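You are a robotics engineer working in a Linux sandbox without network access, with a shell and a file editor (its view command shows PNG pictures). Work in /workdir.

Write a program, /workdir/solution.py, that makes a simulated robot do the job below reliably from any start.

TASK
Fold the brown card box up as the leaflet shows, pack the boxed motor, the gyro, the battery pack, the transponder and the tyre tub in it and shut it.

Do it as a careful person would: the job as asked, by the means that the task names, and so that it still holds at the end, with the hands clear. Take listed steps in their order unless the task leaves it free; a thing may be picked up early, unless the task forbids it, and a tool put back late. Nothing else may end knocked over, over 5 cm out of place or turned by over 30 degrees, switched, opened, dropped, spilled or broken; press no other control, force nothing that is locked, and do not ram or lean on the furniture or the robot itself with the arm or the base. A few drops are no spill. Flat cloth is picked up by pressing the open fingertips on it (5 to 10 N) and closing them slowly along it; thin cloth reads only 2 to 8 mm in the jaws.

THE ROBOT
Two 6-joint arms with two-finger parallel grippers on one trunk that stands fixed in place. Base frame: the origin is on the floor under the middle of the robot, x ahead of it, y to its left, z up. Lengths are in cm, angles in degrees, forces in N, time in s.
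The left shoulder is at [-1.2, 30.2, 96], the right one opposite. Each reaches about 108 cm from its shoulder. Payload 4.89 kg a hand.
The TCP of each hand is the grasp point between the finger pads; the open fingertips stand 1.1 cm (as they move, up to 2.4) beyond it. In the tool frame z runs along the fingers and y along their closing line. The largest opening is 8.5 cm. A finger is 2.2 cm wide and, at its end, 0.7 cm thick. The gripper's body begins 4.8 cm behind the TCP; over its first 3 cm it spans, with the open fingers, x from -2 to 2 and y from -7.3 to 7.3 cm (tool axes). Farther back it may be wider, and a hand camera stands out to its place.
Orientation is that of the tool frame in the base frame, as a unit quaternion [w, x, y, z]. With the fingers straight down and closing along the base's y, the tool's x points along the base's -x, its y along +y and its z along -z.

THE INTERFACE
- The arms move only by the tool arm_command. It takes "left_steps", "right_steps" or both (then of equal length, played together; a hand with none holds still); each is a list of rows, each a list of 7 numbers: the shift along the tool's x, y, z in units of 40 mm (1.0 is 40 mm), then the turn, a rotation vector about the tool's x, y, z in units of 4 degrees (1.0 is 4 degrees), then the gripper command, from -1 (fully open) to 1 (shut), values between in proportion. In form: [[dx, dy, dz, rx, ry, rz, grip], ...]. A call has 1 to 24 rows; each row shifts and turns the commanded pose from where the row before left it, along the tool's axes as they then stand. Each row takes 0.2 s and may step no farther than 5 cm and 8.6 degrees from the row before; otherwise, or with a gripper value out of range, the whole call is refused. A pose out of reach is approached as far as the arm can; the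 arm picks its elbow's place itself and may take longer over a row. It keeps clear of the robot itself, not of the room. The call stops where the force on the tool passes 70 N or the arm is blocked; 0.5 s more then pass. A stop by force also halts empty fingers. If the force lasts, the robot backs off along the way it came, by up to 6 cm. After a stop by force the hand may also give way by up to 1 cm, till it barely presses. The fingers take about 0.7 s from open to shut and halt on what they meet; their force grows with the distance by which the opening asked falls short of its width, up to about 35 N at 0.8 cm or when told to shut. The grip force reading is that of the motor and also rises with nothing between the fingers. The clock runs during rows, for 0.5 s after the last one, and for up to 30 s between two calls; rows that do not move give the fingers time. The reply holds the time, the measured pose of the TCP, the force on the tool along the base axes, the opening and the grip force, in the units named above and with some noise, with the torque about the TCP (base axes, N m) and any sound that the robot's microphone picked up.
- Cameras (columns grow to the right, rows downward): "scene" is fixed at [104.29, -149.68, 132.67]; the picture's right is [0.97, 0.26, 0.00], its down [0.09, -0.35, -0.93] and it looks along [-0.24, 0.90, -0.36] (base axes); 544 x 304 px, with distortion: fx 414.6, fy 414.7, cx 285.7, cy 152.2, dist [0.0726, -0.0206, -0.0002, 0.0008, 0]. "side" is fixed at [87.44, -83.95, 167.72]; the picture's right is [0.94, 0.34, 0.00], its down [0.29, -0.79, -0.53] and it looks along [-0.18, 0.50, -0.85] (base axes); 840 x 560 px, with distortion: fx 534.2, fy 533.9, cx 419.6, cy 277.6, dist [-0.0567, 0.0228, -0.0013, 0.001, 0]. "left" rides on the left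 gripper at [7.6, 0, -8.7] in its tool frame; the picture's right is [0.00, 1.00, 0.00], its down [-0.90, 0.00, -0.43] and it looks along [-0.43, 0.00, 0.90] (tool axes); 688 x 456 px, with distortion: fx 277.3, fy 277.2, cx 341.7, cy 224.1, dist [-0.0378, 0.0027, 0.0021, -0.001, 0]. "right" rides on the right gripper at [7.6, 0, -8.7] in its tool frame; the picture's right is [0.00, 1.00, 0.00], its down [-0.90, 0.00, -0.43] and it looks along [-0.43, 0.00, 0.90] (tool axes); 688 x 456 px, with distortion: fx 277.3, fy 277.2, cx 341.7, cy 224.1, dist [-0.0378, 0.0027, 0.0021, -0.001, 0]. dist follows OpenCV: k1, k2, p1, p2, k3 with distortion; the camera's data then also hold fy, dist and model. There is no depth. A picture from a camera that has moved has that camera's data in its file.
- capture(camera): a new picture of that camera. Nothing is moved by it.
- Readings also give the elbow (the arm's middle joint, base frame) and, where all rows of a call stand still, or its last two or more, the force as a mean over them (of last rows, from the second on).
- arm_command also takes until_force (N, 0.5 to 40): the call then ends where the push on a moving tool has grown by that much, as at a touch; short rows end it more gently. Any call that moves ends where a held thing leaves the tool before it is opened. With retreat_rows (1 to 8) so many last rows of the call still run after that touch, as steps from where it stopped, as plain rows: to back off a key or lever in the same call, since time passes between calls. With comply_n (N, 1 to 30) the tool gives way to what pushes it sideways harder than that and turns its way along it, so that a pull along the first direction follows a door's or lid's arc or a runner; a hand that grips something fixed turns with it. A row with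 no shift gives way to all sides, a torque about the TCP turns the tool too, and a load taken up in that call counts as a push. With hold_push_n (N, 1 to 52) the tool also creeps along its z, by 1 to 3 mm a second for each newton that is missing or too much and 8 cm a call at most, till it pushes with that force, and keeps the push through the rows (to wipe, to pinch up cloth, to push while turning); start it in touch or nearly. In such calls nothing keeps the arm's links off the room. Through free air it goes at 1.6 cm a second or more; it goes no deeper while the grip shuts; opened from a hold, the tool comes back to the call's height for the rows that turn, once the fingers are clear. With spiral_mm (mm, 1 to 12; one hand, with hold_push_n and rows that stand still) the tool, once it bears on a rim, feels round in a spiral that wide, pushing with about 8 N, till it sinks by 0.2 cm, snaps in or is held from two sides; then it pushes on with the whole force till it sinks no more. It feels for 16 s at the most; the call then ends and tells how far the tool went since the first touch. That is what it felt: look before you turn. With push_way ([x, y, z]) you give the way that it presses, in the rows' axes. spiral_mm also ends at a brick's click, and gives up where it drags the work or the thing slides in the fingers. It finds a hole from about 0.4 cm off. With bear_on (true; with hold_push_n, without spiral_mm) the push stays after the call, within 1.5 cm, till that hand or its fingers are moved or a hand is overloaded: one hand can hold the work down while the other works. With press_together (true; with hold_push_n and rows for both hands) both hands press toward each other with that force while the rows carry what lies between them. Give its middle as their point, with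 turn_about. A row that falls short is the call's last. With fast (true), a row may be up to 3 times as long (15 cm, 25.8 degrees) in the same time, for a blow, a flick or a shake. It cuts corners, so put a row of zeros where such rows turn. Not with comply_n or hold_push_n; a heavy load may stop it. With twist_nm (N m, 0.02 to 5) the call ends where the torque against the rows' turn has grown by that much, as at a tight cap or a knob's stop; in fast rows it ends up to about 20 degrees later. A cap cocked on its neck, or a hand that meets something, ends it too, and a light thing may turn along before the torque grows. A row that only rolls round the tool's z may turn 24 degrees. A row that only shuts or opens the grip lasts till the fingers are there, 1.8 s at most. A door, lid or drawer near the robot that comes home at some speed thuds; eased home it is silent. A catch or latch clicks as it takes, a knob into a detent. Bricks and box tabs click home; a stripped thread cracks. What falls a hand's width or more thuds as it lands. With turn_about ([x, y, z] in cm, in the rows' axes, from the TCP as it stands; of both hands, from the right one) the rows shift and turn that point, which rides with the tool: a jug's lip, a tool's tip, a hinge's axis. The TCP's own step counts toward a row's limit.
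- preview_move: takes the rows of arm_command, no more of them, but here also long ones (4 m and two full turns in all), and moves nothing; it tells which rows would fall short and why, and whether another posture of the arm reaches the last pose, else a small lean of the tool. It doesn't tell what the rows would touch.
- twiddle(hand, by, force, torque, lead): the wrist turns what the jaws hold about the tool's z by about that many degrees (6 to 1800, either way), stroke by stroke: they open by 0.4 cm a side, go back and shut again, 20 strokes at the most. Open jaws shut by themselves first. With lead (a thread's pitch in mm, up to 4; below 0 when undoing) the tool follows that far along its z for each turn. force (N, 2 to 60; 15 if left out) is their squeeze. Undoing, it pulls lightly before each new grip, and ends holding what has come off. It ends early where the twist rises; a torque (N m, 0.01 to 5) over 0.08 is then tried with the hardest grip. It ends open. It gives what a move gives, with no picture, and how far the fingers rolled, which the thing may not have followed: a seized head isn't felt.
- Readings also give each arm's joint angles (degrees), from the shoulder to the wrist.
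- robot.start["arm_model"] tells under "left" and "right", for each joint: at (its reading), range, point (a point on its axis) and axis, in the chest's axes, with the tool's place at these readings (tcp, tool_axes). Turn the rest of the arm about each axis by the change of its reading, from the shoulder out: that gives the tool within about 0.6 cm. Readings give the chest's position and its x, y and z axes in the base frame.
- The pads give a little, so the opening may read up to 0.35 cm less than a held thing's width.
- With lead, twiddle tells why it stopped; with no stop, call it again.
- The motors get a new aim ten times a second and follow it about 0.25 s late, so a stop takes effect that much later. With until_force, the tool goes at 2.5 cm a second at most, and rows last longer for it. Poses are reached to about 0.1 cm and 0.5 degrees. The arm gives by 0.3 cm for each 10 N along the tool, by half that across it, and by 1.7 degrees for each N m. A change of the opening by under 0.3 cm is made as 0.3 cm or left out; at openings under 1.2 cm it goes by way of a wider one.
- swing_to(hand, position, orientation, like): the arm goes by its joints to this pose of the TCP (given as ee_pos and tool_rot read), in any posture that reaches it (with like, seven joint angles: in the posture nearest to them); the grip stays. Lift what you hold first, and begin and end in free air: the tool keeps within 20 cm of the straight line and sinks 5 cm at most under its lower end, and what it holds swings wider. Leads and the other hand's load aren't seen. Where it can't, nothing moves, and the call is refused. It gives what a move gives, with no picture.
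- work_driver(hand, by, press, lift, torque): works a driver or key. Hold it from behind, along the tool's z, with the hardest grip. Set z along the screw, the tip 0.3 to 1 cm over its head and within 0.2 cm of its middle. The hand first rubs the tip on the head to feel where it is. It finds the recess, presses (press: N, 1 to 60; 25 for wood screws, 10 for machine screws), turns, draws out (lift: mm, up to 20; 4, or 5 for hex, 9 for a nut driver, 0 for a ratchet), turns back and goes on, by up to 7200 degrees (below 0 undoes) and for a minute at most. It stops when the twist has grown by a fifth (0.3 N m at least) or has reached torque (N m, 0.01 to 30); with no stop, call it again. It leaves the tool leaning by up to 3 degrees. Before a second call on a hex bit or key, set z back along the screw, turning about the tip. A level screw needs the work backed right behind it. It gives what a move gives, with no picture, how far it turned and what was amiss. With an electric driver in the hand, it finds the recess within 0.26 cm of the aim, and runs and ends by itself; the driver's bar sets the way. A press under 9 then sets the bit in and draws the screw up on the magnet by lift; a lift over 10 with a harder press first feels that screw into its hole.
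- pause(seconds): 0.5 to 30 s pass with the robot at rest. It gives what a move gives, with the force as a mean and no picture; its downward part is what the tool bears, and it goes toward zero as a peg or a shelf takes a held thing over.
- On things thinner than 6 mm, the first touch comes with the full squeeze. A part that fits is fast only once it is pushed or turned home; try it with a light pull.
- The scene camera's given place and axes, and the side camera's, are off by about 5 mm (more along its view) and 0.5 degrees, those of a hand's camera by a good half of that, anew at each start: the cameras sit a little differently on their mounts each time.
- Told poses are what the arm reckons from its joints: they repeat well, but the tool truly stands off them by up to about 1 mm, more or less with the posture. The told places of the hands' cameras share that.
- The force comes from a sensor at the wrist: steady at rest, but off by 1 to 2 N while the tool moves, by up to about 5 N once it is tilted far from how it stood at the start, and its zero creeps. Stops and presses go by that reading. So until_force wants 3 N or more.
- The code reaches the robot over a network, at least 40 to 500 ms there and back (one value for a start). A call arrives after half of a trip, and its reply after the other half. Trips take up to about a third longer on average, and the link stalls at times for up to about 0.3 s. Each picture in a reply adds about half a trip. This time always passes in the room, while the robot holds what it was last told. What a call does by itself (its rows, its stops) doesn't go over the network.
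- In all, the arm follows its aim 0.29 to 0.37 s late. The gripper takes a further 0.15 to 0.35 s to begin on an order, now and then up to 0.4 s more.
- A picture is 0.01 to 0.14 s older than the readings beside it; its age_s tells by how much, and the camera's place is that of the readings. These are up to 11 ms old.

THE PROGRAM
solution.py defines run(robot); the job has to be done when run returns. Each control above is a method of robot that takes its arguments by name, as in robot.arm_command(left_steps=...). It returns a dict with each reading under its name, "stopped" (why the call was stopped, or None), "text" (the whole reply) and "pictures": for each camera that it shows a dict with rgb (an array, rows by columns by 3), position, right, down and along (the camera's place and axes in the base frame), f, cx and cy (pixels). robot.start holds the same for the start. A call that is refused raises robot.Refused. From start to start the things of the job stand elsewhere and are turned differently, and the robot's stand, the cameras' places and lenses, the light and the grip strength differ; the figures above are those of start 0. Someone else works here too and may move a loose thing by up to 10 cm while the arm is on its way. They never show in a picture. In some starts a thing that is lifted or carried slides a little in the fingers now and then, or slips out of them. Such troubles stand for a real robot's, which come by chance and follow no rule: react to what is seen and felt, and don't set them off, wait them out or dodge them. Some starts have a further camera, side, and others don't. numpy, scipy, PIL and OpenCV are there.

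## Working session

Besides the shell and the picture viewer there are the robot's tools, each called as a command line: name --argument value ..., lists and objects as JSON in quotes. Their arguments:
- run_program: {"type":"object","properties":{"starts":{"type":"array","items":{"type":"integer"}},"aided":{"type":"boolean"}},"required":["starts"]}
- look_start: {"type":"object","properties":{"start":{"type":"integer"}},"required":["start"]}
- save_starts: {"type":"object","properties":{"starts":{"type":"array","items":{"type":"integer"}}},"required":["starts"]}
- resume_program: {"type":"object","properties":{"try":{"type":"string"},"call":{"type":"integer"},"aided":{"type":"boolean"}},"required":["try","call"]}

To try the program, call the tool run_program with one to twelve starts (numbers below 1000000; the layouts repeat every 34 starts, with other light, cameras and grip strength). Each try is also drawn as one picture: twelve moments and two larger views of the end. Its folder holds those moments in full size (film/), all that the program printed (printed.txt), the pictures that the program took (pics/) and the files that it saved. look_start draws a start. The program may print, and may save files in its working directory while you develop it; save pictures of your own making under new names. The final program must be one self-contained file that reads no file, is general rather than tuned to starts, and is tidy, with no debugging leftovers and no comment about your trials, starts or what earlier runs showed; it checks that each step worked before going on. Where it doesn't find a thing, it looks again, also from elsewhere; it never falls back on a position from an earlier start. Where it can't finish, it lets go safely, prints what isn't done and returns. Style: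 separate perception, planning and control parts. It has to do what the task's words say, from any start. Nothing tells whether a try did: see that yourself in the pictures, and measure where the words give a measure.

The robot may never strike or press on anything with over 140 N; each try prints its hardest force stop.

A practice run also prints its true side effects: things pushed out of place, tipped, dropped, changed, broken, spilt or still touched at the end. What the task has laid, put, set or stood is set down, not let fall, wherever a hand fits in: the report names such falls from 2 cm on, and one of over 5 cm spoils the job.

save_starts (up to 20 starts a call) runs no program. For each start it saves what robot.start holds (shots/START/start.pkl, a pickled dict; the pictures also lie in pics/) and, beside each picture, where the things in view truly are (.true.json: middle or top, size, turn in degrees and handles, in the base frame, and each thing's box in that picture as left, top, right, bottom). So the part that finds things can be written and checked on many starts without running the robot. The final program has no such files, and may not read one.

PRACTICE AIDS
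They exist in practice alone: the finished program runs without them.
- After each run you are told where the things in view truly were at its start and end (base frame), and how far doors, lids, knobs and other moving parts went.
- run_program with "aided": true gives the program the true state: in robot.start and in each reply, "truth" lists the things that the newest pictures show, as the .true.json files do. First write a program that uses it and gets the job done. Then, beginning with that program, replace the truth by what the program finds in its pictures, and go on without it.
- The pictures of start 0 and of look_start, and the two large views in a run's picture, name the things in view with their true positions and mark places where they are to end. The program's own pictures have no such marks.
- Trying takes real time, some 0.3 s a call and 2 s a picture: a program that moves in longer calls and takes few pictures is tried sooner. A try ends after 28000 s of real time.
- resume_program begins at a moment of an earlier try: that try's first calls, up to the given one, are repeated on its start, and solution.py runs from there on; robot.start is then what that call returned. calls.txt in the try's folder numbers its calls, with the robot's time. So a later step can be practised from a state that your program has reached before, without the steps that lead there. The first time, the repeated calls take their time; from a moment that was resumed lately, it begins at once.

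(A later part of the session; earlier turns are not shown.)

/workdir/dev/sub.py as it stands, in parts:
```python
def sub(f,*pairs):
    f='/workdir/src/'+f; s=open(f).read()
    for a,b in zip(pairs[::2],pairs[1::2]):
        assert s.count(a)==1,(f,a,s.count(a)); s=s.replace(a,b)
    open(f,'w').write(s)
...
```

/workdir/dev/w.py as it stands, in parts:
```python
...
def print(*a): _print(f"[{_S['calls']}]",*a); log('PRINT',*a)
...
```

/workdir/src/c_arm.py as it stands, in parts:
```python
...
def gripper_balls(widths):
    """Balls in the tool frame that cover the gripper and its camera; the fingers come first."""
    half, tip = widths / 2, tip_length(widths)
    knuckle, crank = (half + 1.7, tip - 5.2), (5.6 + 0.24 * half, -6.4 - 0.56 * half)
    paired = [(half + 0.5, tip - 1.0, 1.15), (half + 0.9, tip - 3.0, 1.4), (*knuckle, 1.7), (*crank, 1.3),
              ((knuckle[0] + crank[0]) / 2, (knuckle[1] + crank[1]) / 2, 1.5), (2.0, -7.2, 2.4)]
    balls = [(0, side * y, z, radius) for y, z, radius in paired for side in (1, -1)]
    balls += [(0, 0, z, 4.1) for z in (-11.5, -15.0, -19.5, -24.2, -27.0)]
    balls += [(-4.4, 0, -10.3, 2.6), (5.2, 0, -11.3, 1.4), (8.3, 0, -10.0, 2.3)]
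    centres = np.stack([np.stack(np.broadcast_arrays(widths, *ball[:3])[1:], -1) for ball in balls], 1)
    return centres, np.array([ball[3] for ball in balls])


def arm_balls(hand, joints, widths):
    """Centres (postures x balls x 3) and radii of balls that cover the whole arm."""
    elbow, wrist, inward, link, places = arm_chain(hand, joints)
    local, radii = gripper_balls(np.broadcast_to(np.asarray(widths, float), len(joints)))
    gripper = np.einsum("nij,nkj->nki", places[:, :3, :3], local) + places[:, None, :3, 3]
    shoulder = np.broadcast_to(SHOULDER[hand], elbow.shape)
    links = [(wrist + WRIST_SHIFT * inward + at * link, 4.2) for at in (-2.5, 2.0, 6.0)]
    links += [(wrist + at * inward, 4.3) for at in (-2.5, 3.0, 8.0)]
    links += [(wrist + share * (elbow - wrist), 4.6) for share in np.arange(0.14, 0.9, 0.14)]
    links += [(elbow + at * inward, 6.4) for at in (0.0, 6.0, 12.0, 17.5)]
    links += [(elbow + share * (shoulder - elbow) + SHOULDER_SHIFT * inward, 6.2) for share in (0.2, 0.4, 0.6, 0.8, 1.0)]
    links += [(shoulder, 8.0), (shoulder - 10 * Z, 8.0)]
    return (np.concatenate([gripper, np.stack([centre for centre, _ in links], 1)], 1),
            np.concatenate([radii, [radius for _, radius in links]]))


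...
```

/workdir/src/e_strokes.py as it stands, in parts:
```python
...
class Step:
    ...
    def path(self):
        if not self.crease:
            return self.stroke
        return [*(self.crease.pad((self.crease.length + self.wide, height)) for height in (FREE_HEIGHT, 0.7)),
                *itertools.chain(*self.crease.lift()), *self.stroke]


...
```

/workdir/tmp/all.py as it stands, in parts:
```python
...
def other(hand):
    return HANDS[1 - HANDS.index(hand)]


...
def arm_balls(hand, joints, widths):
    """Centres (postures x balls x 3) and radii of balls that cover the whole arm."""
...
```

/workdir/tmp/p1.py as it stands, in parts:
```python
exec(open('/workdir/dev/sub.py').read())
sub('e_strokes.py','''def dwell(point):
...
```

```bash
cd /workdir; cat src/h_job.py; cat dev/w.py; cat dev/lg.sh; cat dev/sub.py
```

```text
# ======================================================================================
# The job
# ======================================================================================

TRIES = 5
FOLD_TOLERANCE = 16.0
WIDE_VIEWS = [(25, 22), (72, 22)]
CLOSE_VIEWS = [(86, 32), (14, 32), (86, 12), (14, 12), (50, 14)]


class Job:
    """Keeps what is known of the box and the parts, and takes the steps one by one."""

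    def __init__(self, robot):
        self.arms = Arms(robot)
        self.first_pictures = [Picture(camera, shot) for camera, shot in robot.start["pictures"].items() if camera != "side"]
        self.hands = Hands(self.arms, find_room(self.first_pictures))
        self.mounts = {}
        self.box = None
        self.loose, self.packed = {}, {}
        self.steps = [*FOLDING, SHUTTING]

    @property
    def room(self):
        return self.hands.room

    def about(self, without=None):
        """The blocks that the box and the parts take up."""
        places = {**self.loose, **{part: self.box.place @ place for part, place in self.packed.items()}}
        return (self.box.blocks() if self.box else []) + [part.block(place) for part, place in places.items() if part != without]

    def left_undone(self):
        titles = [step.title for step in self.steps]
        return titles[:-1] + [f"pack the {part.name}" for part in PARTS if part not in self.packed] + titles[-1:]

    def do_all(self):
        self.persist(self.settle_in)
        while self.steps[0] is not SHUTTING:
            self.persist(self.fold)
        self.persist(lambda: self.make_room(self.steps))
        for _ in range(3 * len(PARTS)):
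            if self.loose:
                self.persist(self.pack_next)
        if self.loose:
            raise Trouble("the parts do not go into the box")
        self.persist(self.shut)

    def persist(self, action):
        """Does the action; after a mishap, draws back, looks the table over and tries again."""
        for attempt in range(TRIES):
            try:
                if attempt or self.box is None:
                    self.survey()
                return action()
            except Trouble as trouble:
                print(f"Mishap: {trouble}.")
                self.hands.withdraw()
        raise Trouble(f"no success in {TRIES} tries")

    # ---- looking -----------------------------------------------------------------------

    def look(self, camera):
        return Picture(camera, self.arms.look(camera), self.mounts.get(camera, np.eye(4)))

    def view(self, target, distance, **options):
        """A list with a picture of the target from about this distance; empty if no camera gets there."""
        blocks = self.about() + [block(self.room.table, (0, 0, 0), (Room.LENGTH, Room.DEPTH, 3))]
        hand = self.hands.go_to_view(target, distance, blocks, **options)
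        return [self.look(hand)] if hand else []

    def view_box(self, distance=40.0, **options):
        dots = self.box.dots()
        return self.view((dots.min(0) + dots.max(0)) / 2, distance, **options)

    def survey(self):
        """Looks the table over for the leaflet, the box and the loose parts, and looks closer while one is missing."""
        table, folds = self.room.table, self.box.folds if self.box else {}
        pictures = [picture for spot in WIDE_VIEWS for picture in self.view(carry(table, (*spot, 0)), 52, wide=table[:3, 0])]
        if self.box is None:
            self.hands.room = find_room(self.first_pictures + pictures)
        elif pictures:
            self.room.leaflet = find_leaflet(pictures, table)
        wanted, places, box = [part for part in PARTS if part not in self.packed], {}, None
        for spot in [*CLOSE_VIEWS, None]:
            box = box or find_box(pictures, self.room, folds)
            if box and self.box is None:
                box, _ = calibrate([picture for picture in self.first_pictures if picture.camera in HANDS] + pictures,
                                   self.room, box, self.mounts)
            self.box = box or self.box
            places.update(find_parts(pictures, self.room, [part for part in wanted if part not in places]))
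            self.loose.update(places)
            if box and len(places) == len(wanted):
                return
            if spot:
                pictures += self.view(carry(table, (*spot, 0)), 36)
        raise Trouble("cannot find " + ", ".join(["the box"] * (not box) + [part.name for part in wanted if part not in places]))

    def check_place(self, hand):
        if has_moved(self.look(hand), self.room, self.box):
            raise Trouble("the box is not where it was")

    def check_fold(self, step):
        """Sees where the box stands now, and that the panel rests where it should; with a second look if in doubt."""
        self.box, pictures = self.box.folded(step.result), []
        middle = (self.box.dots().mean(0) + carry(self.box.motions()[step.panel], PANELS[step.panel].dots).mean(0)) / 2
        for distance in (35.0, 30.0):
            pictures += self.view(middle, distance, wide=self.box.place[:3, 1], unlike=[self.arms.place(each.camera) for each in pictures])
            box = track_box(pictures, self.room, self.box)
            angle = fold_angle(pictures, self.room, box or self.box, step.panel)
            if box and abs(angle - step.result[step.panel]) < min(FOLD_TOLERANCE, 0.45 * step.result[step.panel]):
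                self.box = box
                return
        self.box = self.box.folded({step.panel: angle})
        raise Trouble(f"the {step.panel} stands at {angle:.0f} degrees" if box else "the box is not where it was")

    # ---- making room -------------------------------------------------------------------

    def settle_in(self):
        """Brings the blank to where it can be folded, and has each camera see it from two sides to learn its error."""
        self.make_room(self.steps)
        pictures = []
        for hand in HANDS:
            pictures += self.view_box(38.0, hands=[hand])
            pictures += self.view_box(27.0, hands=[hand], unlike=[self.arms.place(hand)])
        self.box, seen = calibrate(pictures, self.room, self.box, self.mounts)
        if not seen:
            raise Trouble("the box is not where it was")

    def make_room(self, steps):
        """Slides the box to where the steps can be done, or as many as possible, and takes the parts out of the way."""
        plans = (plan_place(self.room, self.box, steps[:count]) for count in sorted({len(steps), max(1, len(steps) - 1), 1})[::-1])
        goal, taken = next(filter(None, plans), (None, None))
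        if goal is None:
            raise Trouble(f"no place on the table leaves room to {steps[0].title}")
        for _ in range(6):
            if max(np.divide(gap(self.box.place, goal), (1.0, 2.5))) < 1:
                break
            route = plan_route(self.room, self.box, goal)
            slide = plan_slide(self.room, self.box, route)
            if slide is None:
                raise Trouble("no hand can slide the box")
            self.clear_away(joined(taken, slide.balls), card_balls(self.box, route))
            self.slide(slide)
        self.clear_away(taken, card_balls(self.box, [self.box.place]))

    def in_the_way(self, part, taken):
        return room_around(self.loose[part][:3, 3], taken)[0] < 0.3

    def clear_away(self, work, card):
        """Parks the parts that lie where the hands will work, or that the card would come up to."""
        for part, place in list(self.loose.items()):
            now, nearest = (room_around(place[:3, 3], (card[0][:count], card[1]))[0] for count in (1, None))
            if self.in_the_way(part, work) or nearest < min(now - 0.7, 1.0):
                transfer = self.plan_parking(part, joined(work, card))
                if transfer is None:
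                    raise Trouble(f"the {part.name} cannot be taken out of the way")
                self.move_part(transfer)

    def plan_parking(self, part, taken):
        start, others = self.loose[part], [place for each, place in self.loose.items() if each != part]
        return plan_transfer(self.room, part, start, parking_places(self.room, start, taken, others), self.about(without=part))

    def slide(self, slide):
        hand, (_, *path, above) = slide.hand, slide.path
        self.hands.bring(hand, slide.path, self.about())
        self.check_place(hand)
        if is_locked(self.box):
            self.arms.follow(hand, path[:1], step=1.5)
            self.arms.grip(hand, 0.0)
            self.arms.follow(hand, [point.opened(0.0) for point in path], step=1.0, angle=3, wait=2)
            self.arms.grip(hand, above.width)
        else:
            self.hands.bear_down(hand, path[0], SLIDE_FORCE)
            depth = (self.arms.aim[hand].place - path[0].place)[2, 3]
            self.arms.follow(hand, [point.shifted(depth * Z) for point in path], step=1.5, angle=6, wait=2)
        self.arms.follow(hand, [above], step=2.5)
        self.box = self.box.at(shifted(self.box.place, (path[-1].place - path[0].place)[:3, 3]))
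        box = find_box(self.view_box(), self.room, self.box.folds)
        if box is None:
            raise Trouble("the box is not seen after it was slid")
        self.box = box

    # ---- folding -----------------------------------------------------------------------

    def take_up(self, step):
        """Holds the card down, and brings the other hand to the start of the step's path."""
        team = plan_step(self.room, self.box, step)
        if team is None or any(self.in_the_way(part, team.balls) for part in self.loose):
            self.make_room(self.steps)
            team = plan_step(self.room, self.box, step)
        if team is None:
            raise Trouble(f"the hands have no room to {step.title}")
        holder, hold = other(team.hand), team.hold.moved(self.box.place)
        opening = placed(step.path[:2], self.box.place, team.rolled)
        self.hands.bring(holder, [hold.shifted(HOLD_APPROACH * Z), hold], self.about())
        self.check_place(holder)
        self.hands.take_hold(holder, hold)
        if not self.hands.try_travel(team.hand, opening[0], self.about()):
            raise Trouble(f"the {team.hand} arm has no free way")
        self.check_place(team.hand)
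        self.arms.follow(team.hand, opening, step=2.5, wait=2)
        self.arms.settle(team.hand)
        return team

    def fold(self):
        step = self.steps[0]
        team, arms = self.take_up(step), self.arms
        place, stroke = self.box.place, step.stroke if step.crease else step.stroke[2:]
        if step.crease and self.box.folds.get(step.panel, 0) < 10:
            place = self.hands.lift_edge(team.hand, step.crease, place, team.rolled, step.press)
        arms.follow(team.hand, placed(stroke, place, team.rolled), step=step.pace, angle=3, wait=2)
        if step is LOCKING:
            thickness = arms.width(team.hand)
            arms.grip(team.hand, 3.0)
            arms.follow(team.hand, [arms.aim[team.hand].shifted(FREE_HEIGHT * Z)], step=2.5, wait=2)
            if not 0.6 < thickness < 1.25:
                raise Trouble("the front wall did not close up")
        self.check_fold(step)
        self.steps.pop(0)

    # ---- packing and shutting ----------------------------------------------------------

    def move_part(self, transfer, into_box=False):
        """Takes a part from the table to the transfer's goal, or back if that turns out not to be free."""
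        part, hand, hands = transfer.part, transfer.hand, self.hands
        hands.bring(hand, transfer.approach() + transfer.carriage(), self.about())
        seen = find_part(self.look(hand), self.room, part)
        start = seen and part.matched(seen[0], transfer.start)
        if not seen or max(np.divide(gap(start, transfer.start), (2.0, 20.0))) > 1:
            raise Trouble(f"the {part.name} is not where it was")
        transfer.start = self.loose[part] = start
        hands.take_part(transfer)
        *way, down = transfer.carriage()
        hands.carry_part(hand, way)
        try:
            if into_box:
                self.check_place(hand)
            hands.set_down(hand, down)
        except Trouble:
            hands.carry_part(hand, way[:0:-1])
            hands.set_down(hand, way[0])
            raise
        self.loose[part] = transfer.goal
        seen = find_part(self.look(hand), self.room, part, transfer.goal[2, 3] - self.room.top)
        if not seen or gap(seen[0], transfer.goal)[0] > 1.8:
            raise Trouble(f"the {part.name} is not seen where it was put")
        self.loose[part] = seen[0]
        if into_box:
            self.packed[part] = np.linalg.inv(self.box.place) @ self.loose.pop(part)

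    def pack_next(self):
        """Packs one more part, the round one last, or else brings one to where a hand can take it better."""
        parts = [part for part in self.loose if not part.is_round] or list(self.loose)
        parts.sort(key=lambda part: gap(self.loose[part], self.box.place)[0])
        for part in parts:
            transfer = plan_transfer(self.room, part, self.loose[part], slot_places(self.box, part), self.about(without=part))
            if transfer:
                return self.move_part(transfer, into_box=True)
        for part in parts:
            transfer = self.plan_parking(part, card_balls(self.box, [self.box.place]))
            if transfer:
                return self.move_part(transfer)
        raise Trouble(f"no hand can take the {parts[0].name}")

    def shut(self):
        team = self.take_up(SHUTTING)
        self.arms.follow(team.hand, placed(SHUTTING.stroke[2:], self.box.place, team.rolled), step=SHUTTING.pace, angle=4, wait=2)
        self.hands.hold = None
        self.arms.move({hand: placed(path, self.box.place) for hand, path in team.together.items()}, step=0.35, angle=2, wait=8)
        self.check_fold(SHUTTING)
        self.steps.pop(0)


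def run(robot):
    job = Job(robot)
    try:
        job.do_all()
        job.hands.withdraw()
        print("The box is folded, packed and shut.")
    except (Trouble, robot.Refused) as trouble:
        print(f"Stopped: {trouble}. Not done: {'; '.join(job.left_undone())}.")
import json as _json, time as _time, traceback as _tb
np.set_printoptions(precision=2, suppress=True, linewidth=200)
_L=open('log.txt','a'); _S={'calls':0,'truth':{},'job':None,'clock':0}
def log(*a): _L.write(f"[{_S['calls']} {_S['clock']:.0f}s] "+' '.join(map(str,a))+'\n'); _L.flush()
_print=print
def print(*a): _print(f"[{_S['calls']}]",*a); log('PRINT',*a)
def _angles(): return {t['name'].replace('brown card box ',''):round(t['now']) for t in _S.get('now',[]) if 'now' in t}
def _boxerr(box):
    b=_S['truth'].get('brown card box')
    if not b or box is None: return ''
    return f"boxerr {carry(np.linalg.inv(box.place),b['centre'])[:2]} {wrapped(b['yaw']-bearing(box.place[:3,0])):.1f}"
def _rel(job,p):
    M=np.linalg.inv(job.room.table)@p; return f"({M[0,3]:.1f},{M[1,3]:.1f},{bearing(M[:3,0]):.0f})"
def _wrap(owner,name,before=None,after=None):
    f=getattr(owner,name) if not isinstance(owner,dict) else owner[name]
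    def g(*a,**k):
        if before: log(name,before(*a,**k))
        t=_time.process_time()
        try: r=f(*a,**k)
        except Trouble as e: log(name,'TROUBLE',e); raise
        if after: log(name,'->',after(r,*a,**k),f'cpu{_time.process_time()-t:.0f}')
        return r
    if isinstance(owner,dict): owner[name]=g
    else: setattr(owner,name,g)
def _parterr(part,place):
    t=_S['truth'].get(part.name)
    return f"{part.name} err {np.array(t['centre'][:2])-place[:2,3]} {wrapped(t['yaw']-bearing(place[:3,0]),180):.0f}" if t else part.name
_G=globals()
_wrap(Job,'survey',None,lambda r,j,*a,**k:_boxerr(j.box)+' at '+_rel(j,j.box.place)+' '+'; '.join(_parterr(p,q) for p,q in j.loose.items()))
_wrap(Job,'check_place',None,lambda r,j,h,*a,**k:h+' '+_boxerr(j.box))
_wrap(Job,'check_fold',None,lambda r,j,*a,**k:_boxerr(j.box))
_wrap(Job,'slide',lambda j,s,*a:s.hand+' from '+_rel(j,j.box.place),lambda r,j,s,*a:_rel(j,j.box.place)+_boxerr(j.box))
_wrap(Job,'settle_in',None,lambda r,j:_boxerr(j.box))
_wrap(Job,'take_up',lambda j,s:'======== '+s.title,lambda r,j,s:f"{r.hand} rolled {r.rolled} hold {r.hold.place[:3,3]} lean {np.degrees(np.arccos(min(1,-r.hold.place[2,2]))):.0f}")
_wrap(Job,'move_part',lambda j,t,*a,**k:f"======== {t.part.name} {t.hand} lean {np.degrees(np.arccos(min(1,-t.grasp.place[2,2]))):.0f} h{t.height} {_rel(j,t.start)} > {_rel(j,t.goal)} {k}",lambda r,j,t,*a,**k:_parterr(t.part,t.goal))
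_wrap(_G,'fold_angle',None,lambda r,p,room,box,name,*a,**k:f"{name} {r} n{len(p)} truth {_angles()}")
_wrap(_G,'plan_place',None,lambda r,room,box,steps,*a:f"{len(steps)} steps "+(_rel(_S['job'],r[0]) if r else 'none'))
_wrap(_G,'calibrate',None,lambda r,p,room,box,mo:f"n{len(p)} {r[1]} "+_boxerr(r[0])+str({c:(M[:3,3],turn_between(np.eye(4),M)) for c,M in mo.items()}))
_wrap(_G,'find_part',None,lambda r,pic,room,part,*a,**k:pic.camera+' '+(_parterr(part,r[0])+f' doubt {r[1]:.2f}' if r else part.name+' none'))
_wrap(Hands,'lift_edge',None,lambda r,s,h,c,place,*a:f"felt {(np.linalg.inv(place)@r)[:2,3]}")
_wrap(Arms,'press',None,lambda r,s,h,way,force,unl,*a,**k:f"{h} {r} want {force} got {-np.dot(s.force(h)-unl,way):.1f}")
_wrap(Arms,'grip',None,lambda r,s,h,w,*a,**k:f"{h} {w:.1f} got {s.width(h)}")
_init=Job.__init__
def _ji(s,robot): _S['job']=s; _init(s,robot)
Job.__init__=_ji
_run=run
def _spy(robot):
    for nm in('arm_command','capture'):
        def f(_o=getattr(robot,nm),_n=nm,**k):
            r=_o(**k); _S['calls']+=1; _S['clock']=r.get('clock',_S['clock'])
            if _n=='capture':
                _S['now']=r.get('truth') or []
                for t in _S['now']: _S['truth'][t['name']]=t
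                open('truth.jsonl','a').write(_json.dumps([_S['calls'],_S['now']])+'\n')
            else:
                fs={h:np.round(r[h+'_force'],0) for h in HANDS if k.get(h+'_steps')}
                if r['stopped']: log('STOP',r['stopped'][:150],fs)
                elif any(np.linalg.norm(v)>45 for v in fs.values()): log('FORCE',fs)
                for l in r['text'].split('\n'):
                    if not re.match(r'(left|right)[_ ](ee_pos|tool_rot|mean|force|torque|width|grasp|joint|elbow)|chest|clock|hardest|stops so|truth',l) and len(l)>3 and not r['stopped']: log('TXT',l[:150])
            return r
        setattr(robot,nm,f)
def run(robot):
    _spy(robot)
    try: _run(robot)
    except Exception: log(_tb.format_exc()); raise
    log('END cpu',_time.process_time())
#!/bin/bash
# dev/lg.sh run [from] [to]
awk -v a=${2:-0} -v b=${3:-99999} '{n=substr($1,2)+0; if (substr($1,1,1)!="[" || (n>=a && n<=b)) print}' /workdir/runs/$1/log.txt | grep -v "find_part\|press -> .* True" | sed 's/ cpu[0-2]$//; s/stopped in //; s/the commanded pose.*{/{/; s/array//g; s/'"'"'//g' | cut -c1-${W:-230}
def sub(f,*pairs):
    f='/workdir/src/'+f; s=open(f).read()
    for a,b in zip(pairs[::2],pairs[1::2]):
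        assert s.count(a)==1,(f,a,s.count(a)); s=s.replace(a,b)
    open(f,'w').write(s)
def between(f,a,b,new):
    f='/workdir/src/'+f; s=open(f).read(); i=s.index(a); j=s.index(b,i+1) if b else len(s)
    open(f,'w').write(s[:i]+new+s[j:])
```

```bash
cd /workdir; cat dev/e2.py; cat dev/ld.py; wc -l runs/045_start0/probe.jsonl; head -c 2500 runs/045_start0/probe.jsonl; python - <<'P'
import json,collections,re
c=collections.Counter()
for l in open('/workdir/runs/045_start0/probe.jsonl'):
    d=json.loads(l); c[re.sub(r'[-\d.]+','N',d['text'])[:400]]+=1
for k,v in c.most_common(12): print(v,repr(k))
P
```

```text
import json
def run(robot):
    arms=Arms(robot); room=Room(pose(74*Z,turn(Z,-45))@pose([20,15,0]),pose(74*Z,turn(Z,-45))@pose([70,49.8,0])); hands=Hands(arms,room)
    rng=np.random.default_rng(1); out=open('probe.jsonl','w'); slab=[block(room.table,(0,0,0),(100,50,6))]
    def sample(hand,n,low=8):
        P=[]
        for _ in range(n):
            lean,way=rng.uniform(0,60),rng.uniform(0,360); p=carry(room.table,(rng.uniform(10,75),rng.uniform(-8,30),rng.uniform(low,32)))
            P.append(pose(p,frame(-Z*cos(lean)-heading(way)*sin(lean),heading(rng.uniform(0,360)))))
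        P=np.array(P); j=joints_for(hand,P,slack=-4); ok=np.isfinite(j[:,0]); P,j=P[ok],j[ok]
        ok=room.clearance(arm_balls(hand,j,OPEN))>3; return P[ok],j[ok]
    shown=0
    for it in range(26):
        still=HANDS[it%2]; mover=other(still)
        P,j=sample(still,60,12)
        try:
            hands.make_way(mover,arms.balls(still),slab)
            for p in P[:8]:
                w=Waypoint(p,[OPEN,0.][it//2%2])
                if hands.make_way(mover,joined(balls_at(still,[w]),arms.balls(still)),slab) and hands.reach(still,[w],slab): break
        except Trouble as e: print('T',e); break
        ob=arms.balls(still); sj=arms.readings[f'{still}_joint angles']
        P,j=sample(mover,2500); c=ball_clearance(arm_balls(mover,j,arms.aim[mover].width),ob); n=0
        for p in P[(c>-3)&(c<-.5)]:
            if n>=30: break
            for _ in range(10):
                d=unit(rng.normal(size=3)+.5*Z); line=[shifted(p,d*s) for s in np.linspace(12,0,21)]; jj=joints_for(mover,line)
                if np.isfinite(jj).all() and ball_clearance(arm_balls(mover,jj[:1],OPEN),ob)[0]>7: break
            else: continue
            W=[Waypoint(q,arms.aim[mover].width) for q in line]; a=Waypoint(arms.place(mover),W[0].width)
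            mid=[Waypoint(q,a.width) for q in arm_chain(mover,np.linspace(joints_for(mover,[a.place],slack=10)[0],jj[0],4)[1:3])[-1]]
            path=[a,*mid,*W]
            try: r=robot.preview_move(**{f'{mover}_steps':[arms.row(*l) for l in zip(path,path[1:])]})
            except robot.Refused as e:
                continue
            n+=1
            out.write(json.dumps(dict(still=still,sj=list(map(float,sj)),sw=arms.width(still),mw=a.width,j=jj.tolist(),text=r['text'][:700]))+'\n'); out.flush()
import sys,types,pickle,time,glob,json,os
os.environ.setdefault('OMP_NUM_THREADS','1')
sys.path.insert(0,'/workdir/dev')
import numpy as np, cv2
from vis import truth,loadpic
m=types.ModuleType('sol'); sys.modules['sol']=m
exec(compile('\n\n'.join(open(f).read() for f in sorted(glob.glob('/workdir/src/*.py'))),'/workdir/tmp/all.py','exec'),m.__dict__)
open('/workdir/tmp/all.py','w').write('\n\n'.join(open(f).read() for f in sorted(glob.glob('/workdir/src/*.py'))))
from sol import *
np.set_printoptions(precision=2,suppress=True,linewidth=200)
def startpics(s,side=False):
    d=pickle.load(open(f'/workdir/shots/{s}/start.pkl','rb'))
    return [Picture(c,p) for c,p in d['pictures'].items() if side or c!='side']
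D={1:10,3:10,9:10,16:10,23:5,26:5}
def truetable(s): s%=34; return pose(74*Z,turn(Z,0 if s in(4,11,26,28) else -45))@pose([20,15+D.get(s,0),0])
def trueleaf(s):
    l=truth(s%34).get("card box leaflet")
    if not l: return truetable(s)@pose((50,34.8,0))
    R=turn(Z,l['yaw']); c=np.array([*l['centre'][:2],74.])
    return pose(c,R)@pose((0,-7.2,0))
def trueroom(s): return Room(truetable(s),trueleaf(s))
def runpics(run,first=1,last=9999):
    out=[]
    for f in sorted(glob.glob(f'/workdir/runs/{run}/pics/[0-9][0-9][0-9]*_*.png')):
        n,c=os.path.basename(f)[:-4].split('_')[:2]
        if first<=int(n)<=last: p=Picture(c,loadpic(f)); p.n=int(n); out.append(p)
    return out
def rel(A,B):
    M=np.linalg.inv(A)@B; return np.array([M[0,3],M[1,3],bearing(M[:3,0])])
def callpics(run):
    """pictures by call number"""
    calls=[int(l.split()[0]) for l in open(f'/workdir/runs/{run}/calls.txt') if 'capture' in l]
    fs=[f for f in sorted(glob.glob(f'/workdir/runs/{run}/pics/[0-9][0-9][0-9]*_*.png'),key=lambda f:int(os.path.basename(f).split('_')[0])) if not os.path.basename(f).startswith('000')]
    return dict(zip(calls[-len(fs):],fs))
def pic(f,mounts={}):
    c=os.path.basename(f)[:-4].split('_')[1]; return Picture(c,loadpic(f),mounts.get(c,np.eye(4)))
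def mount(t,r): return pose(t,Rotation.from_rotvec(r,degrees=True).as_matrix())
def overlay(p,box,marks=True,room=None,col=(0,255,0)):
    im=np.uint8(p.rgb[:,:,::-1]).copy(); M=box.motions()
    for n,pa in PANELS.items():
        for u in p.project(carry(M[n],pa.rim[0])):
            if np.isfinite(u).all(): cv2.circle(im,tuple(np.int32(u*16)),12,col,-1,cv2.LINE_AA,4)
    if marks:
        for u in m.outline_marks(p,p.cardness(room),box,5)[1]: cv2.circle(im,tuple(np.int32(u*16)),24,(0,0,255),-1,cv2.LINE_AA,4)
    return im
def sheet(ims,cols=3,s=.7,labels=None,out='/workdir/tmp/m.png'):
    ims=[cv2.resize(i,(int(688*s),int(456*s)),interpolation=cv2.INTER_AREA) for i in ims]
    for i,l in zip(ims,labels or []): cv2.putText(i,str(l),(5,18),0,.6,(255,0,255),2)
    while len(ims)%cols: ims.append(ims[0]*0)
    cv2.imwrite(out,np.vstack([np.hstack(ims[i:i+cols]) for i in range(0,len(ims),cols)]))
def folds_after(n):
    f={}
    for s in FOLDING[:n]: f.update(s.result)
    return f
700 runs/045_start0/probe.jsonl
{"still": "left", "sj": [57.4, 52.8, 0.0, 55.5, 155.2, 108.7, 165.1], "sw": 8.51, "mw": 8.5, "j": [[2.4767278803926103, 11.05028552448656, 93.76719947411057, 115.84869624197478, 82.82754709838048, 159.7651173338694], [2.193983755285766, 10.915095577974267, 94.68666530015747, 116.59791369712781, 82.77353059150862, 159.48537539262745], [1.9091523499568321, 10.790911234115132, 95.59531379307255, 117.34678796517227, 82.71928770241215, 159.20350080810397], [1.62222090351288, 10.677763934359405, 96.49333485122429, 118.09553347739174, 82.66482118592066, 158.91947914157396], [1.3331767920941537, 10.575694253636481, 97.38090399630956, 118.84435938485018, 82.61013393972519, 158.63329605928092], [1.0420075387284196, 10.484751525836256, 98.2581831012651, 119.5934699142918, 82.55522900783612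, 158.34493734226595], [0.7487008234871441, 10.404993493747025, 99.12532105202155, 120.3430646824865, 82.5001095840633, 158.05438889653357], [0.4532444939476643, 10.336485979684364, 99.98245434951856, 121.09333897167761, 82.44477901551515, 157.76163676355938], [0.15562657596518803, 10.27930257334265, 100.82970765768818, 121.84448396837567, 82.38924080611316, 157.46666713114652], [-0.1441647152415715, 10.233524333651538, 101.66719430249498, 122.5966869673733, 82.33349862011764, 157.16946634463557], [-0.44614096368782113, 10.19923950163017, 102.49501672658755, 123.35013154253357, 82.27755628566094, 156.8700209184746], [-0.7503135408999949, 10.176543221407073, 103.31326690364736, 124.10499768560976, 82.22141779828353, 156.56831754815389], [-1.0566935938701632, 10.165537266719474, 104.12202671611858, 124.86146191409881, 82.16508732446835, 156.26434312251007], [-1.3652920326850888, 10.166329770324534, 104.9213682996487, 125.61969734889482, 82.10856920516845, 155.95808473640577], [-1.6761195178278263, 10.179034953853451, 105.71135435726296, 126.37987376230132, 82.05186795932255, 155.64952970378715], [-1.9891864471502296, 10.203772855717022, 106.49203844603058, 127.14215759677313, 81.99498828735328, 155.33866557112555], [-2.304502942515081, 10.24066905473403, 107.26346523874832, 127.90671195458856, 81.93793507464167, 155.02548013124468], [-2.6220788361070917, 10.289854387203059, 108.02567076296793, 128.6736965585039, 81.88071339497246, 154.70996143753845], [-2.941923656412476, 10.351464655176885, 108.7786826195203, 129.4432676833056, 81.82332851394295, 154.39209781858062], [-3.264046613867389, 10.425640323728107, 109.52252018254164, 130.21557805805844, 81.76578589232908, 154.0718778931296]231 'every row is in reach'
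45 'right hand would fall short: row N, N, N, N (row N: the arm would meet the other arm; short by N cm and N degrees; no clear posture reaches the last pose from here; it does with the tool turned by [N, N, N] degrees about the base axes)'
36 'right hand would fall short: row N, N, N (row N: the arm would meet the other arm; short by N cm and N degrees; no clear posture reaches the last pose from here; it does with the tool turned by [N, N, N] degrees about the base axes)'
34 'right hand would fall short: row N, N (row N: the arm would meet the other arm; short by N cm and N degrees; no clear posture reaches the last pose from here; it does with the tool turned by [N, N, N] degrees about the base axes)'
34 'left hand would fall short: row N, N (row N: the arm would meet the other arm; short by N cm and N degrees; no clear posture reaches the last pose from here; it does with the tool turned by [N, N, N] degrees about the base axes)'
33 'left hand would fall short: row N, N, N (row N: the arm would meet the other arm; short by N cm and N degrees; no clear posture reaches the last pose from here; it does with the tool turned by [N, N, N] degrees about the base axes)'
33 'left hand would fall short: row N, N, N, N, N (row N: the arm would meet the other arm; short by N cm and N degrees; no clear posture reaches the last pose from here; it does with the tool turned by [N, N, N] degrees about the base axes)'
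29 'right hand would fall short: row N (row N: the arm would meet the other arm; short by N cm and N degrees; no clear posture reaches the last pose from here; it does with the tool turned by [N, N, N] degrees about the base axes)'
29 'left hand would fall short: row N, N, N, N (row N: the arm would meet the other arm; short by N cm and N degrees; no clear posture reaches the last pose from here; it does with the tool turned by [N, N, N] degrees about the base axes)'
27 'right hand would fall short: row N, N, N, N, N (row N: the arm would meet the other arm; short by N cm and N degrees; no clear posture reaches the last pose from here; it does with the tool turned by [N, N, N] degrees about the base axes)'
23 'right hand would fall short: row N, N, N, N, N, N, N, N, N, N, N, N, N, N, N, N, N, N, N, N, N, N (row N: the arm would meet the other arm; short by N cm and N degrees; no clear posture reaches the last pose from here; it does with the tool turned by [N, N, N] degrees about the base axes)'
21 'left hand would fall short: row N, N, N, N, N, N (row N: the arm would meet the other arm; short by N cm and N degrees; no clear posture reaches the last pose from here; it does with the tool turned by [N, N, N] degrees about the base axes)'
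```

```bash
cd /workdir; cat > tmp/pr.py <<'P'
import sys; sys.path.insert(0,'/workdir/dev')
from ld import *
import re
names=['f1','f1','f2','f2','kn','kn','cr','cr','mid','mid','base','base','b11','b15','b19','b24','b27','back','camarm','cam']+['w2a','w2b','w2c','w1a','w1b','w1c']+['fa%d'%i for i in range(6)]+['el%d'%i for i in range(4)]+['ua%d'%i for i in range(5)]+['sh','sh2']
rows=[]
for l in open('runs/045_start0/probe.jsonl'):
    d=json.loads(l); still=d['still']; mover=other(still); sj=d['sj']; sj=np.array([sj[:2]+sj[3:]])
    ob=arm_balls(still,sj,d['sw']); mb=arm_balls(mover,np.array(d['j']),d['mw'])
    D=np.linalg.norm(mb[0][:,:,None]-ob[0][0][None,None],axis=-1)-mb[1][:,None]-ob[1][None]
    t=d['text']
    if 'every row' in t: first=None
    else:
        if 'other arm' not in t: continue
        first=int(re.search(r'row (\d+)',t).group(1))
        if first<=4: continue
    rows.append((D,first))
print(len(rows),len(names),D.shape)
bad=[];good=[]
for D,first in rows:
    if first:
        k=first-3; i,j=np.unravel_index(D[k].argmin(),D[k].shape); bad.append((D[k].min(),names[i],names[j]))
    else:
        k=20; i,j=np.unravel_index(D[k].argmin(),D[k].shape); good.append((D[k].min(),names[i],names[j]))
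bad.sort(reverse=True)
print(np.percentile([b[0] for b in bad],[0,10,50,90,95,99,100]))
for b in bad[:40]: print('%.1f'%b[0],b[1:],end='; ')
pickle.dump(rows,open('tmp/rows.pkl','wb'))
P
python tmp/pr.py
```

```text
642 43 (21, 43, 43)
[-2.73 -1.26 -0.48  1.29  2.07  2.41  2.56]
2.6 ('el3', 'b27'); 2.5 ('el3', 'b27'); 2.5 ('el3', 'b27'); 2.4 ('el3', 'b27'); 2.4 ('b27', 'ua4'); 2.4 ('el3', 'b27'); 2.3 ('el3', 'b27'); 2.3 ('el3', 'b27'); 2.2 ('el3', 'b27'); 2.2 ('b27', 'el2'); 2.2 ('el3', 'b27'); 2.2 ('el3', 'b27'); 2.2 ('el3', 'b27'); 2.2 ('el3', 'b27'); 2.2 ('el3', 'b27'); 2.2 ('el3', 'b27'); 2.2 ('el3', 'b27'); 2.2 ('b27', 'el3'); 2.1 ('b27', 'el3'); 2.1 ('el3', 'b27'); 2.1 ('el3', 'b27'); 2.1 ('b27', 'ua0'); 2.0 ('f1', 'w1b'); 2.0 ('b27', 'ua0'); 2.0 ('b27', 'el3'); 2.0 ('b27', 'el3'); 2.0 ('b27', 'el3'); 2.0 ('b27', 'fa2'); 2.0 ('b27', 'el3'); 1.9 ('b27', 'ua0'); 1.8 ('el2', 'b27'); 1.8 ('b27', 'el3'); 1.7 ('w2a', 'b19'); 1.7 ('mid', 'fa1'); 1.6 ('w1b', 'w2a'); 1.6 ('w2b', 'ua0'); 1.6 ('b27', 'ua0'); 1.4 ('w1a', 'w2a'); 1.4 ('ua0', 'b27'); 1.4 ('b27', 'ua0'); 
```

```bash
cd /workdir; ls runs | tail -12; W=260 dev/lg.sh 044_start20 | tail -30; cat >> tmp/pr.py <<'P'
print()
import collections
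per=collections.defaultdict(list)
for b in bad: per[b[1]].append(b[0]); per[b[2]].append(b[0])
for n in dict.fromkeys(names): 
    if per[n]: print(n,len(per[n]),'%.1f %.1f'%(np.median(per[n]),max(per[n])),end=' | ')
P
python tmp/pr.py | tail -1
```

```text
039_start28
039_start3
039_start4
039_start6
040_start20
041_start0
042_start0
043_start0
044_start0
044_start20
044_start4
045_start0
[26 90s] move_part ======== tyre tub left lean 0 h5.0 (21.7,18.0,87) > (19.0,33.0,87) {}
[30 119s] grip -> left 0.0 got 4.37
[33 128s] STOP row 9 (left hand): the force on the tool changed by as much as was asked; {left: ([ 1., -0.,  1.])}
[34 130s] grip -> left 5.4 got 5.4
[36 132s] move_part -> tyre tub err [-0.09  0.04] -22
[36 132s] slide right from (52.0,18.3,-90)
[39 142s] check_place -> right boxerr [0.24 0.16] -0.3
[45 155s] STOP row 3 (right hand): the held thing left the tool; {right: ([ 0., -0., -0.])}
[48 160s] slide -> (35.5,9.8,-87)boxerr [0.13 0.07] 0.4
[48 160s] slide right from (35.5,9.8,-87)
[51 169s] check_place -> right boxerr [0.13 0.07] 0.4
[57 180s] STOP row 3 (right hand): the held thing left the tool; {right: ([ 0.,  0., -1.])}
[60 185s] slide -> (31.4,9.4,-89)boxerr [0.22 0.15] 0.4
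[60 185s] slide right from (31.4,9.4,-89)
[62 188s] check_place -> right boxerr [0.22 0.15] 0.4
[68 200s] STOP row 3 (right hand): the held thing left the tool; {right: ([ 0.,  0., -1.])}
[71 204s] slide -> (30.4,9.1,-89)boxerr [0.21 0.16] 0.4
[84 242s] calibrate -> n4 True boxerr [0.17 0.16] 0.3{left: (([-0.1 , -0.04, -0.49]), ([ 0.11, -0.07, -0.05])), right: (([0.09, 0.12, 0.55]), ([-0.15,  0.08,  0.05]))}
[84 242s] settle_in -> boxerr [0.17 0.16] 0.3 cpu18
[84 242s] take_up ======== fold the left side up
[87 254s] check_place -> left boxerr [0.17 0.16] 0.3
[93 266s] check_place -> right boxerr [0.17 0.16] 0.3
[95 270s] take_up -> right rolled False hold [ 5.65 -1.12  2.95] lean 32
[103 288s] lift_edge -> felt [0.25 0.  ]
[110 317s] TXT right hand out of reach, approached as far as the arm can: row 21 (row 21: the arm would meet the other arm; short by 0.5 cm and 0.0 degrees)
[110 317s] check_fold TROUBLE a pose was out of reach
[110 317s] PRINT Mishap: a pose was out of reach.
[111 318s] TXT left hand out of reach, approached as far as the arm can: row 1 (row 1: the arm would meet the other arm; short by 0.9 cm and 0.0 degrees)
[111 318s] PRINT Stopped: a pose was out of reach. Not done: fold the left side up; fold the right side up; turn the left front ear in; turn the right front ear in; turn the left back ear in; turn the right back ear in; crease the top of the front wall; roll t
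[111 318s] END cpu 43.343163328
f1 19 -0.4 2.0 | f2 4 -0.4 0.2 | kn 24 -0.5 0.3 | cr 45 -0.9 0.2 | mid 11 -0.5 1.7 | b11 4 -0.6 -0.4 | b15 20 -0.5 0.2 | b19 47 -0.5 1.7 | b24 43 -0.5 1.1 | b27 189 -0.2 2.6 | back 49 -1.1 -0.1 | cam 54 -0.8 1.0 | w2a 121 -0.5 1.7 | w2b 31 -0.5 1.6 | w2c 20 -0.7 -0.1 | w1a 21 -0.6 1.4 | w1b 3 1.6 2.0 | fa0 4 0.9 1.1 | fa1 6 -0.3 1.7 | fa2 4 0.0 2.0 | fa3 1 -0.2 -0.2 | fa4 1 -0.7 -0.7 | el1 2 0.6 1.3 | el2 2 2.0 2.2 | el3 55 1.3 2.6 | ua0 25 0.5 2.1 | ua1 10 -1.3 0.9 | ua2 4 -1.3 -0.9 | ua3 2 0.7 0.9 | ua4 1 2.4 2.4 | 
```

```bash
cd /workdir; python - <<'P'
exec(open('/workdir/dev/sub.py').read())
sub('c_arm.py','(-11.5, -15.0, -19.5, -24.2, -27.0)','(-11.5, -15.0, -19.5, -24.2, -28.0)','(0.0, 6.0, 12.0, 17.5)','(0.0, 6.0, 12.5, 18.7)')
P
python tmp/pr.py; cat dev/fake.py
```

```text
642 43 (21, 43, 43)
[-3.11 -1.46 -0.63  0.87  1.22  1.82  2.11]
2.1 ('b27', 'ua0'); 2.0 ('f1', 'w1b'); 2.0 ('b27', 'ua0'); 1.8 ('el3', 'b27'); 1.8 ('b27', 'ua4'); 1.8 ('b27', 'fa2'); 1.8 ('el3', 'b27'); 1.7 ('w2a', 'b19'); 1.7 ('mid', 'fa1'); 1.6 ('w1b', 'w2a'); 1.6 ('w2b', 'ua0'); 1.5 ('el3', 'b27'); 1.4 ('w1a', 'w2a'); 1.4 ('b27', 'el3'); 1.4 ('el3', 'b27'); 1.3 ('b27', 'el3'); 1.3 ('el3', 'b27'); 1.3 ('b27', 'el2'); 1.3 ('el3', 'b27'); 1.3 ('w1a', 'w2a'); 1.2 ('w2a', 'el3'); 1.2 ('el3', 'b27'); 1.2 ('el3', 'b27'); 1.1 ('w2a', 'fa0'); 1.1 ('b27', 'el3'); 1.1 ('el3', 'b27'); 1.1 ('b27', 'ua0'); 1.1 ('el3', 'b27'); 1.1 ('b27', 'ua0'); 1.0 ('el3', 'b27'); 1.0 ('w2a', 'fa0'); 1.0 ('ua0', 'b27'); 1.0 ('el3', 'b27'); 1.0 ('el3', 'b27'); 1.0 ('w1a', 'cam'); 1.0 ('w1a', 'w2a'); 0.9 ('el3', 'b27'); 0.9 ('el3', 'b27'); 0.9 ('b24', 'ua3'); 0.9 ('b27', 'el3'); 
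f1 20 -0.7 2.0 | f2 3 -0.3 0.2 | kn 24 -0.6 0.5 | cr 47 -0.8 -0.1 | mid 9 -0.5 1.7 | b11 4 -0.6 -0.4 | b15 20 -0.5 0.2 | b19 46 -0.5 1.7 | b24 54 -0.6 0.9 | b27 181 -0.6 2.1 | back 50 -1.1 -0.1 | cam 53 -0.8 1.0 | w2a 122 -0.6 1.7 | w2b 30 -0.7 1.6 | w2c 18 -0.7 -0.1 | w1a 21 -0.6 1.4 | w1b 3 1.6 2.0 | fa0 4 0.9 1.1 | fa1 6 -0.3 1.7 | fa2 4 -0.2 1.8 | fa3 1 -0.8 -0.8 | fa4 1 -0.8 -0.8 | el1 2 -0.1 0.6 | el2 1 1.3 1.3 | el3 55 0.2 1.8 | ua0 27 -0.0 2.1 | ua1 9 -1.8 -0.1 | ua2 4 -1.5 -1.4 | ua3 2 0.7 0.9 | ua4 1 1.8 1.8 | import sys,pickle,time,os; os.environ.setdefault('OMP_NUM_THREADS','1'); os.environ.setdefault('OPENBLAS_NUM_THREADS','1')
exec(open('/workdir/dev/ld.py').read())
class Fake:
    class Refused(Exception): pass
    def __init__(s,start):
        s.start=pickle.load(open(f'/workdir/shots/{start}/start.pkl','rb')); s.t=0; s.calls=0; s.pics=0; s.room=trueroom(start); t=truth(start)
        s.T={h:pose(s.start[h+'_ee_pos'],Rotation.from_quat(np.roll(s.start[h+'_tool_rot'],-1)).as_matrix()) for h in HANDS}
        s.w={h:8.5 for h in HANDS}; P=lambda n:pose([*t[n]['centre'][:2],74],turn(Z,t[n]['yaw']))
        s.box=P('brown card box'); s.parts={p:P(p.name) for p in PARTS}; s.held={}; s.extra={h:np.zeros(3) for h in HANDS}; s.thick=0; s.sliding=None; s.log=[]
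    def tip(s,h): return carry(s.T[h],tip_length(s.w[h])*Z)
    def rep(s,stopped=None):
        r=dict(stopped=stopped,text='',clock=s.t)
        for h,T in s.T.items():
            q=joints_for(h,[T],slack=12)[0]; assert not np.isnan(q).any(),(h,T)
            r.update({h+'_ee_pos':T[:3,3].copy(),h+'_tool_rot':np.roll(Rotation.from_matrix(T[:3,:3]).as_quat(),1),h+'_width':s.held[h][2] if h in s.held else s.w[h],
              h+'_force':[0,0,0],h+'_joint angles':[*q[:2],0,*q[2:]],h+'_grasp_force':0})
        return r
    def arm_command(s,left_steps=None,right_steps=None,until_force=None,**kw):
        s.calls+=1
        for h,rows in(('left',left_steps),('right',right_steps)):
            if not rows: continue
            assert len(rows)<=24
            for r in rows:
                r=np.array(r); assert np.linalg.norm(r[:3])*4<=5 and np.linalg.norm(r[3:6])*4<=8.6,r
                s.T[h]=s.T[h]@pose(r[:3]*4,Rotation.from_rotvec(np.radians(r[3:6]*4)).as_matrix()); s.w[h]=(1-r[6])*4.25
                if h in s.held and s.w[h]>.5:
                    p,M,_=s.held.pop(h)
                    if p: Q=s.T[h]@M; s.parts[p]=pose([*Q[:2,3],74],turn(Z,bearing(Q[:3,0])))
                elif h not in s.held and s.w[h]<.1:
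                    for p,Q in s.parts.items():
                        if np.linalg.norm(s.tip(h)-Q[:3,3]-Z)<1.8: s.held[h]=(p,np.linalg.inv(s.T[h])@Q,3.)
                    b=carry(np.linalg.inv(s.box),s.tip(h))
                    if np.linalg.norm(b[:2]-(0,-7))<.6 and b[2]<3.2: s.held[h]=(None,None,.93)
            n=len(rows)
        s.t+=.2*n+.8
        return s.rep()
    def capture(s,camera): s.pics+=1; return dict(text='',pictures={camera:None})
def fake_run(start,verbose=False):
    f=Fake(start); saved=dict(m.__dict__); J=m.Job; H=m.Hands; keep=(J.slide,J.move_part,J.take_up,H.lift_edge,m.Arms.press); log=f.log
    class Pic:
        def __init__(s,c,*a): s.camera=c
    m.Picture=Pic; m.find_room=lambda p:f.room; m.find_leaflet=lambda *a:f.room.leaflet
    m.find_box=lambda p,r,folds:Box(f.box,folds) if p else None; m.track_box=lambda p,r,b:b.at(f.box); m.has_moved=lambda *a:False; m.calibrate=lambda p,r,b,mo:(log.append(f'cal{len(p)}') or b,True)
    m.find_part=lambda p,r,part,l=0:(shifted(f.parts[part],l*Z),.1); m.fold_angle=lambda p,r,b,n:b.folds[n]
    H.lift_edge=lambda s,h,c,place,r,p:place; m.Arms.press=lambda *a,**k:True
    def slide(s,sl):
        a,b=sl.path[1].place,sl.path[-2].place; M=b@np.linalg.inv(a); old=f.box
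        new=M@f.box if is_locked(s.box) else pose(f.box[:3,3]+.74*(b-a)[:3,3],turn(Z,.38*bearing(M[:3,0]))@f.box[:3,:3])
        def fb(p,r,folds): f.box=new; return Box(new,folds) if p else None
        m.find_box=fb; keep[0](s,sl); r=rel(f.room.table,new); log.append(f'S{sl.hand[0]}{r[0]:.0f},{r[1]:.0f},{wrapped(r[2]-90):.0f}')
    def move_part(s,t,into_box=False):
        r=rel(f.room.table,t.goal); lean=np.degrees(np.arccos(-t.grasp.place[2,2]))
        log.append(f"{t.part.name[:3]}{t.hand[0].upper()}{lean:.0f}h{t.height:.0f}"+('' if into_box else f'>{r[0]:.0f},{r[1]:.0f}')); keep[1](s,t,into_box)
    def take_up(s,st):
        t=keep[2](s,st); log.append(t.hand[0]+'%.0f'%(np.degrees(np.arccos(min(1,-t.hold.place[2,2])))/10)); return t
    J.slide,J.move_part,J.take_up=slide,move_part,take_up
    m.print=lambda t:log.append('['+t[:90]+']') if 'folded, p' not in t else log.append('OK')
    t=time.time()
    try: m.run(f)
    finally:
        J.slide,J.move_part,J.take_up,H.lift_edge,m.Arms.press=keep; m.__dict__.update(saved)
        print(start,' '.join(log),f'| sim {f.t:.0f} calls {f.calls} pics {f.pics} cpu {time.time()-t:.0f}',flush=True)
if __name__=='__main__':
    for a in eval(sys.argv[1]): fake_run(a)
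```

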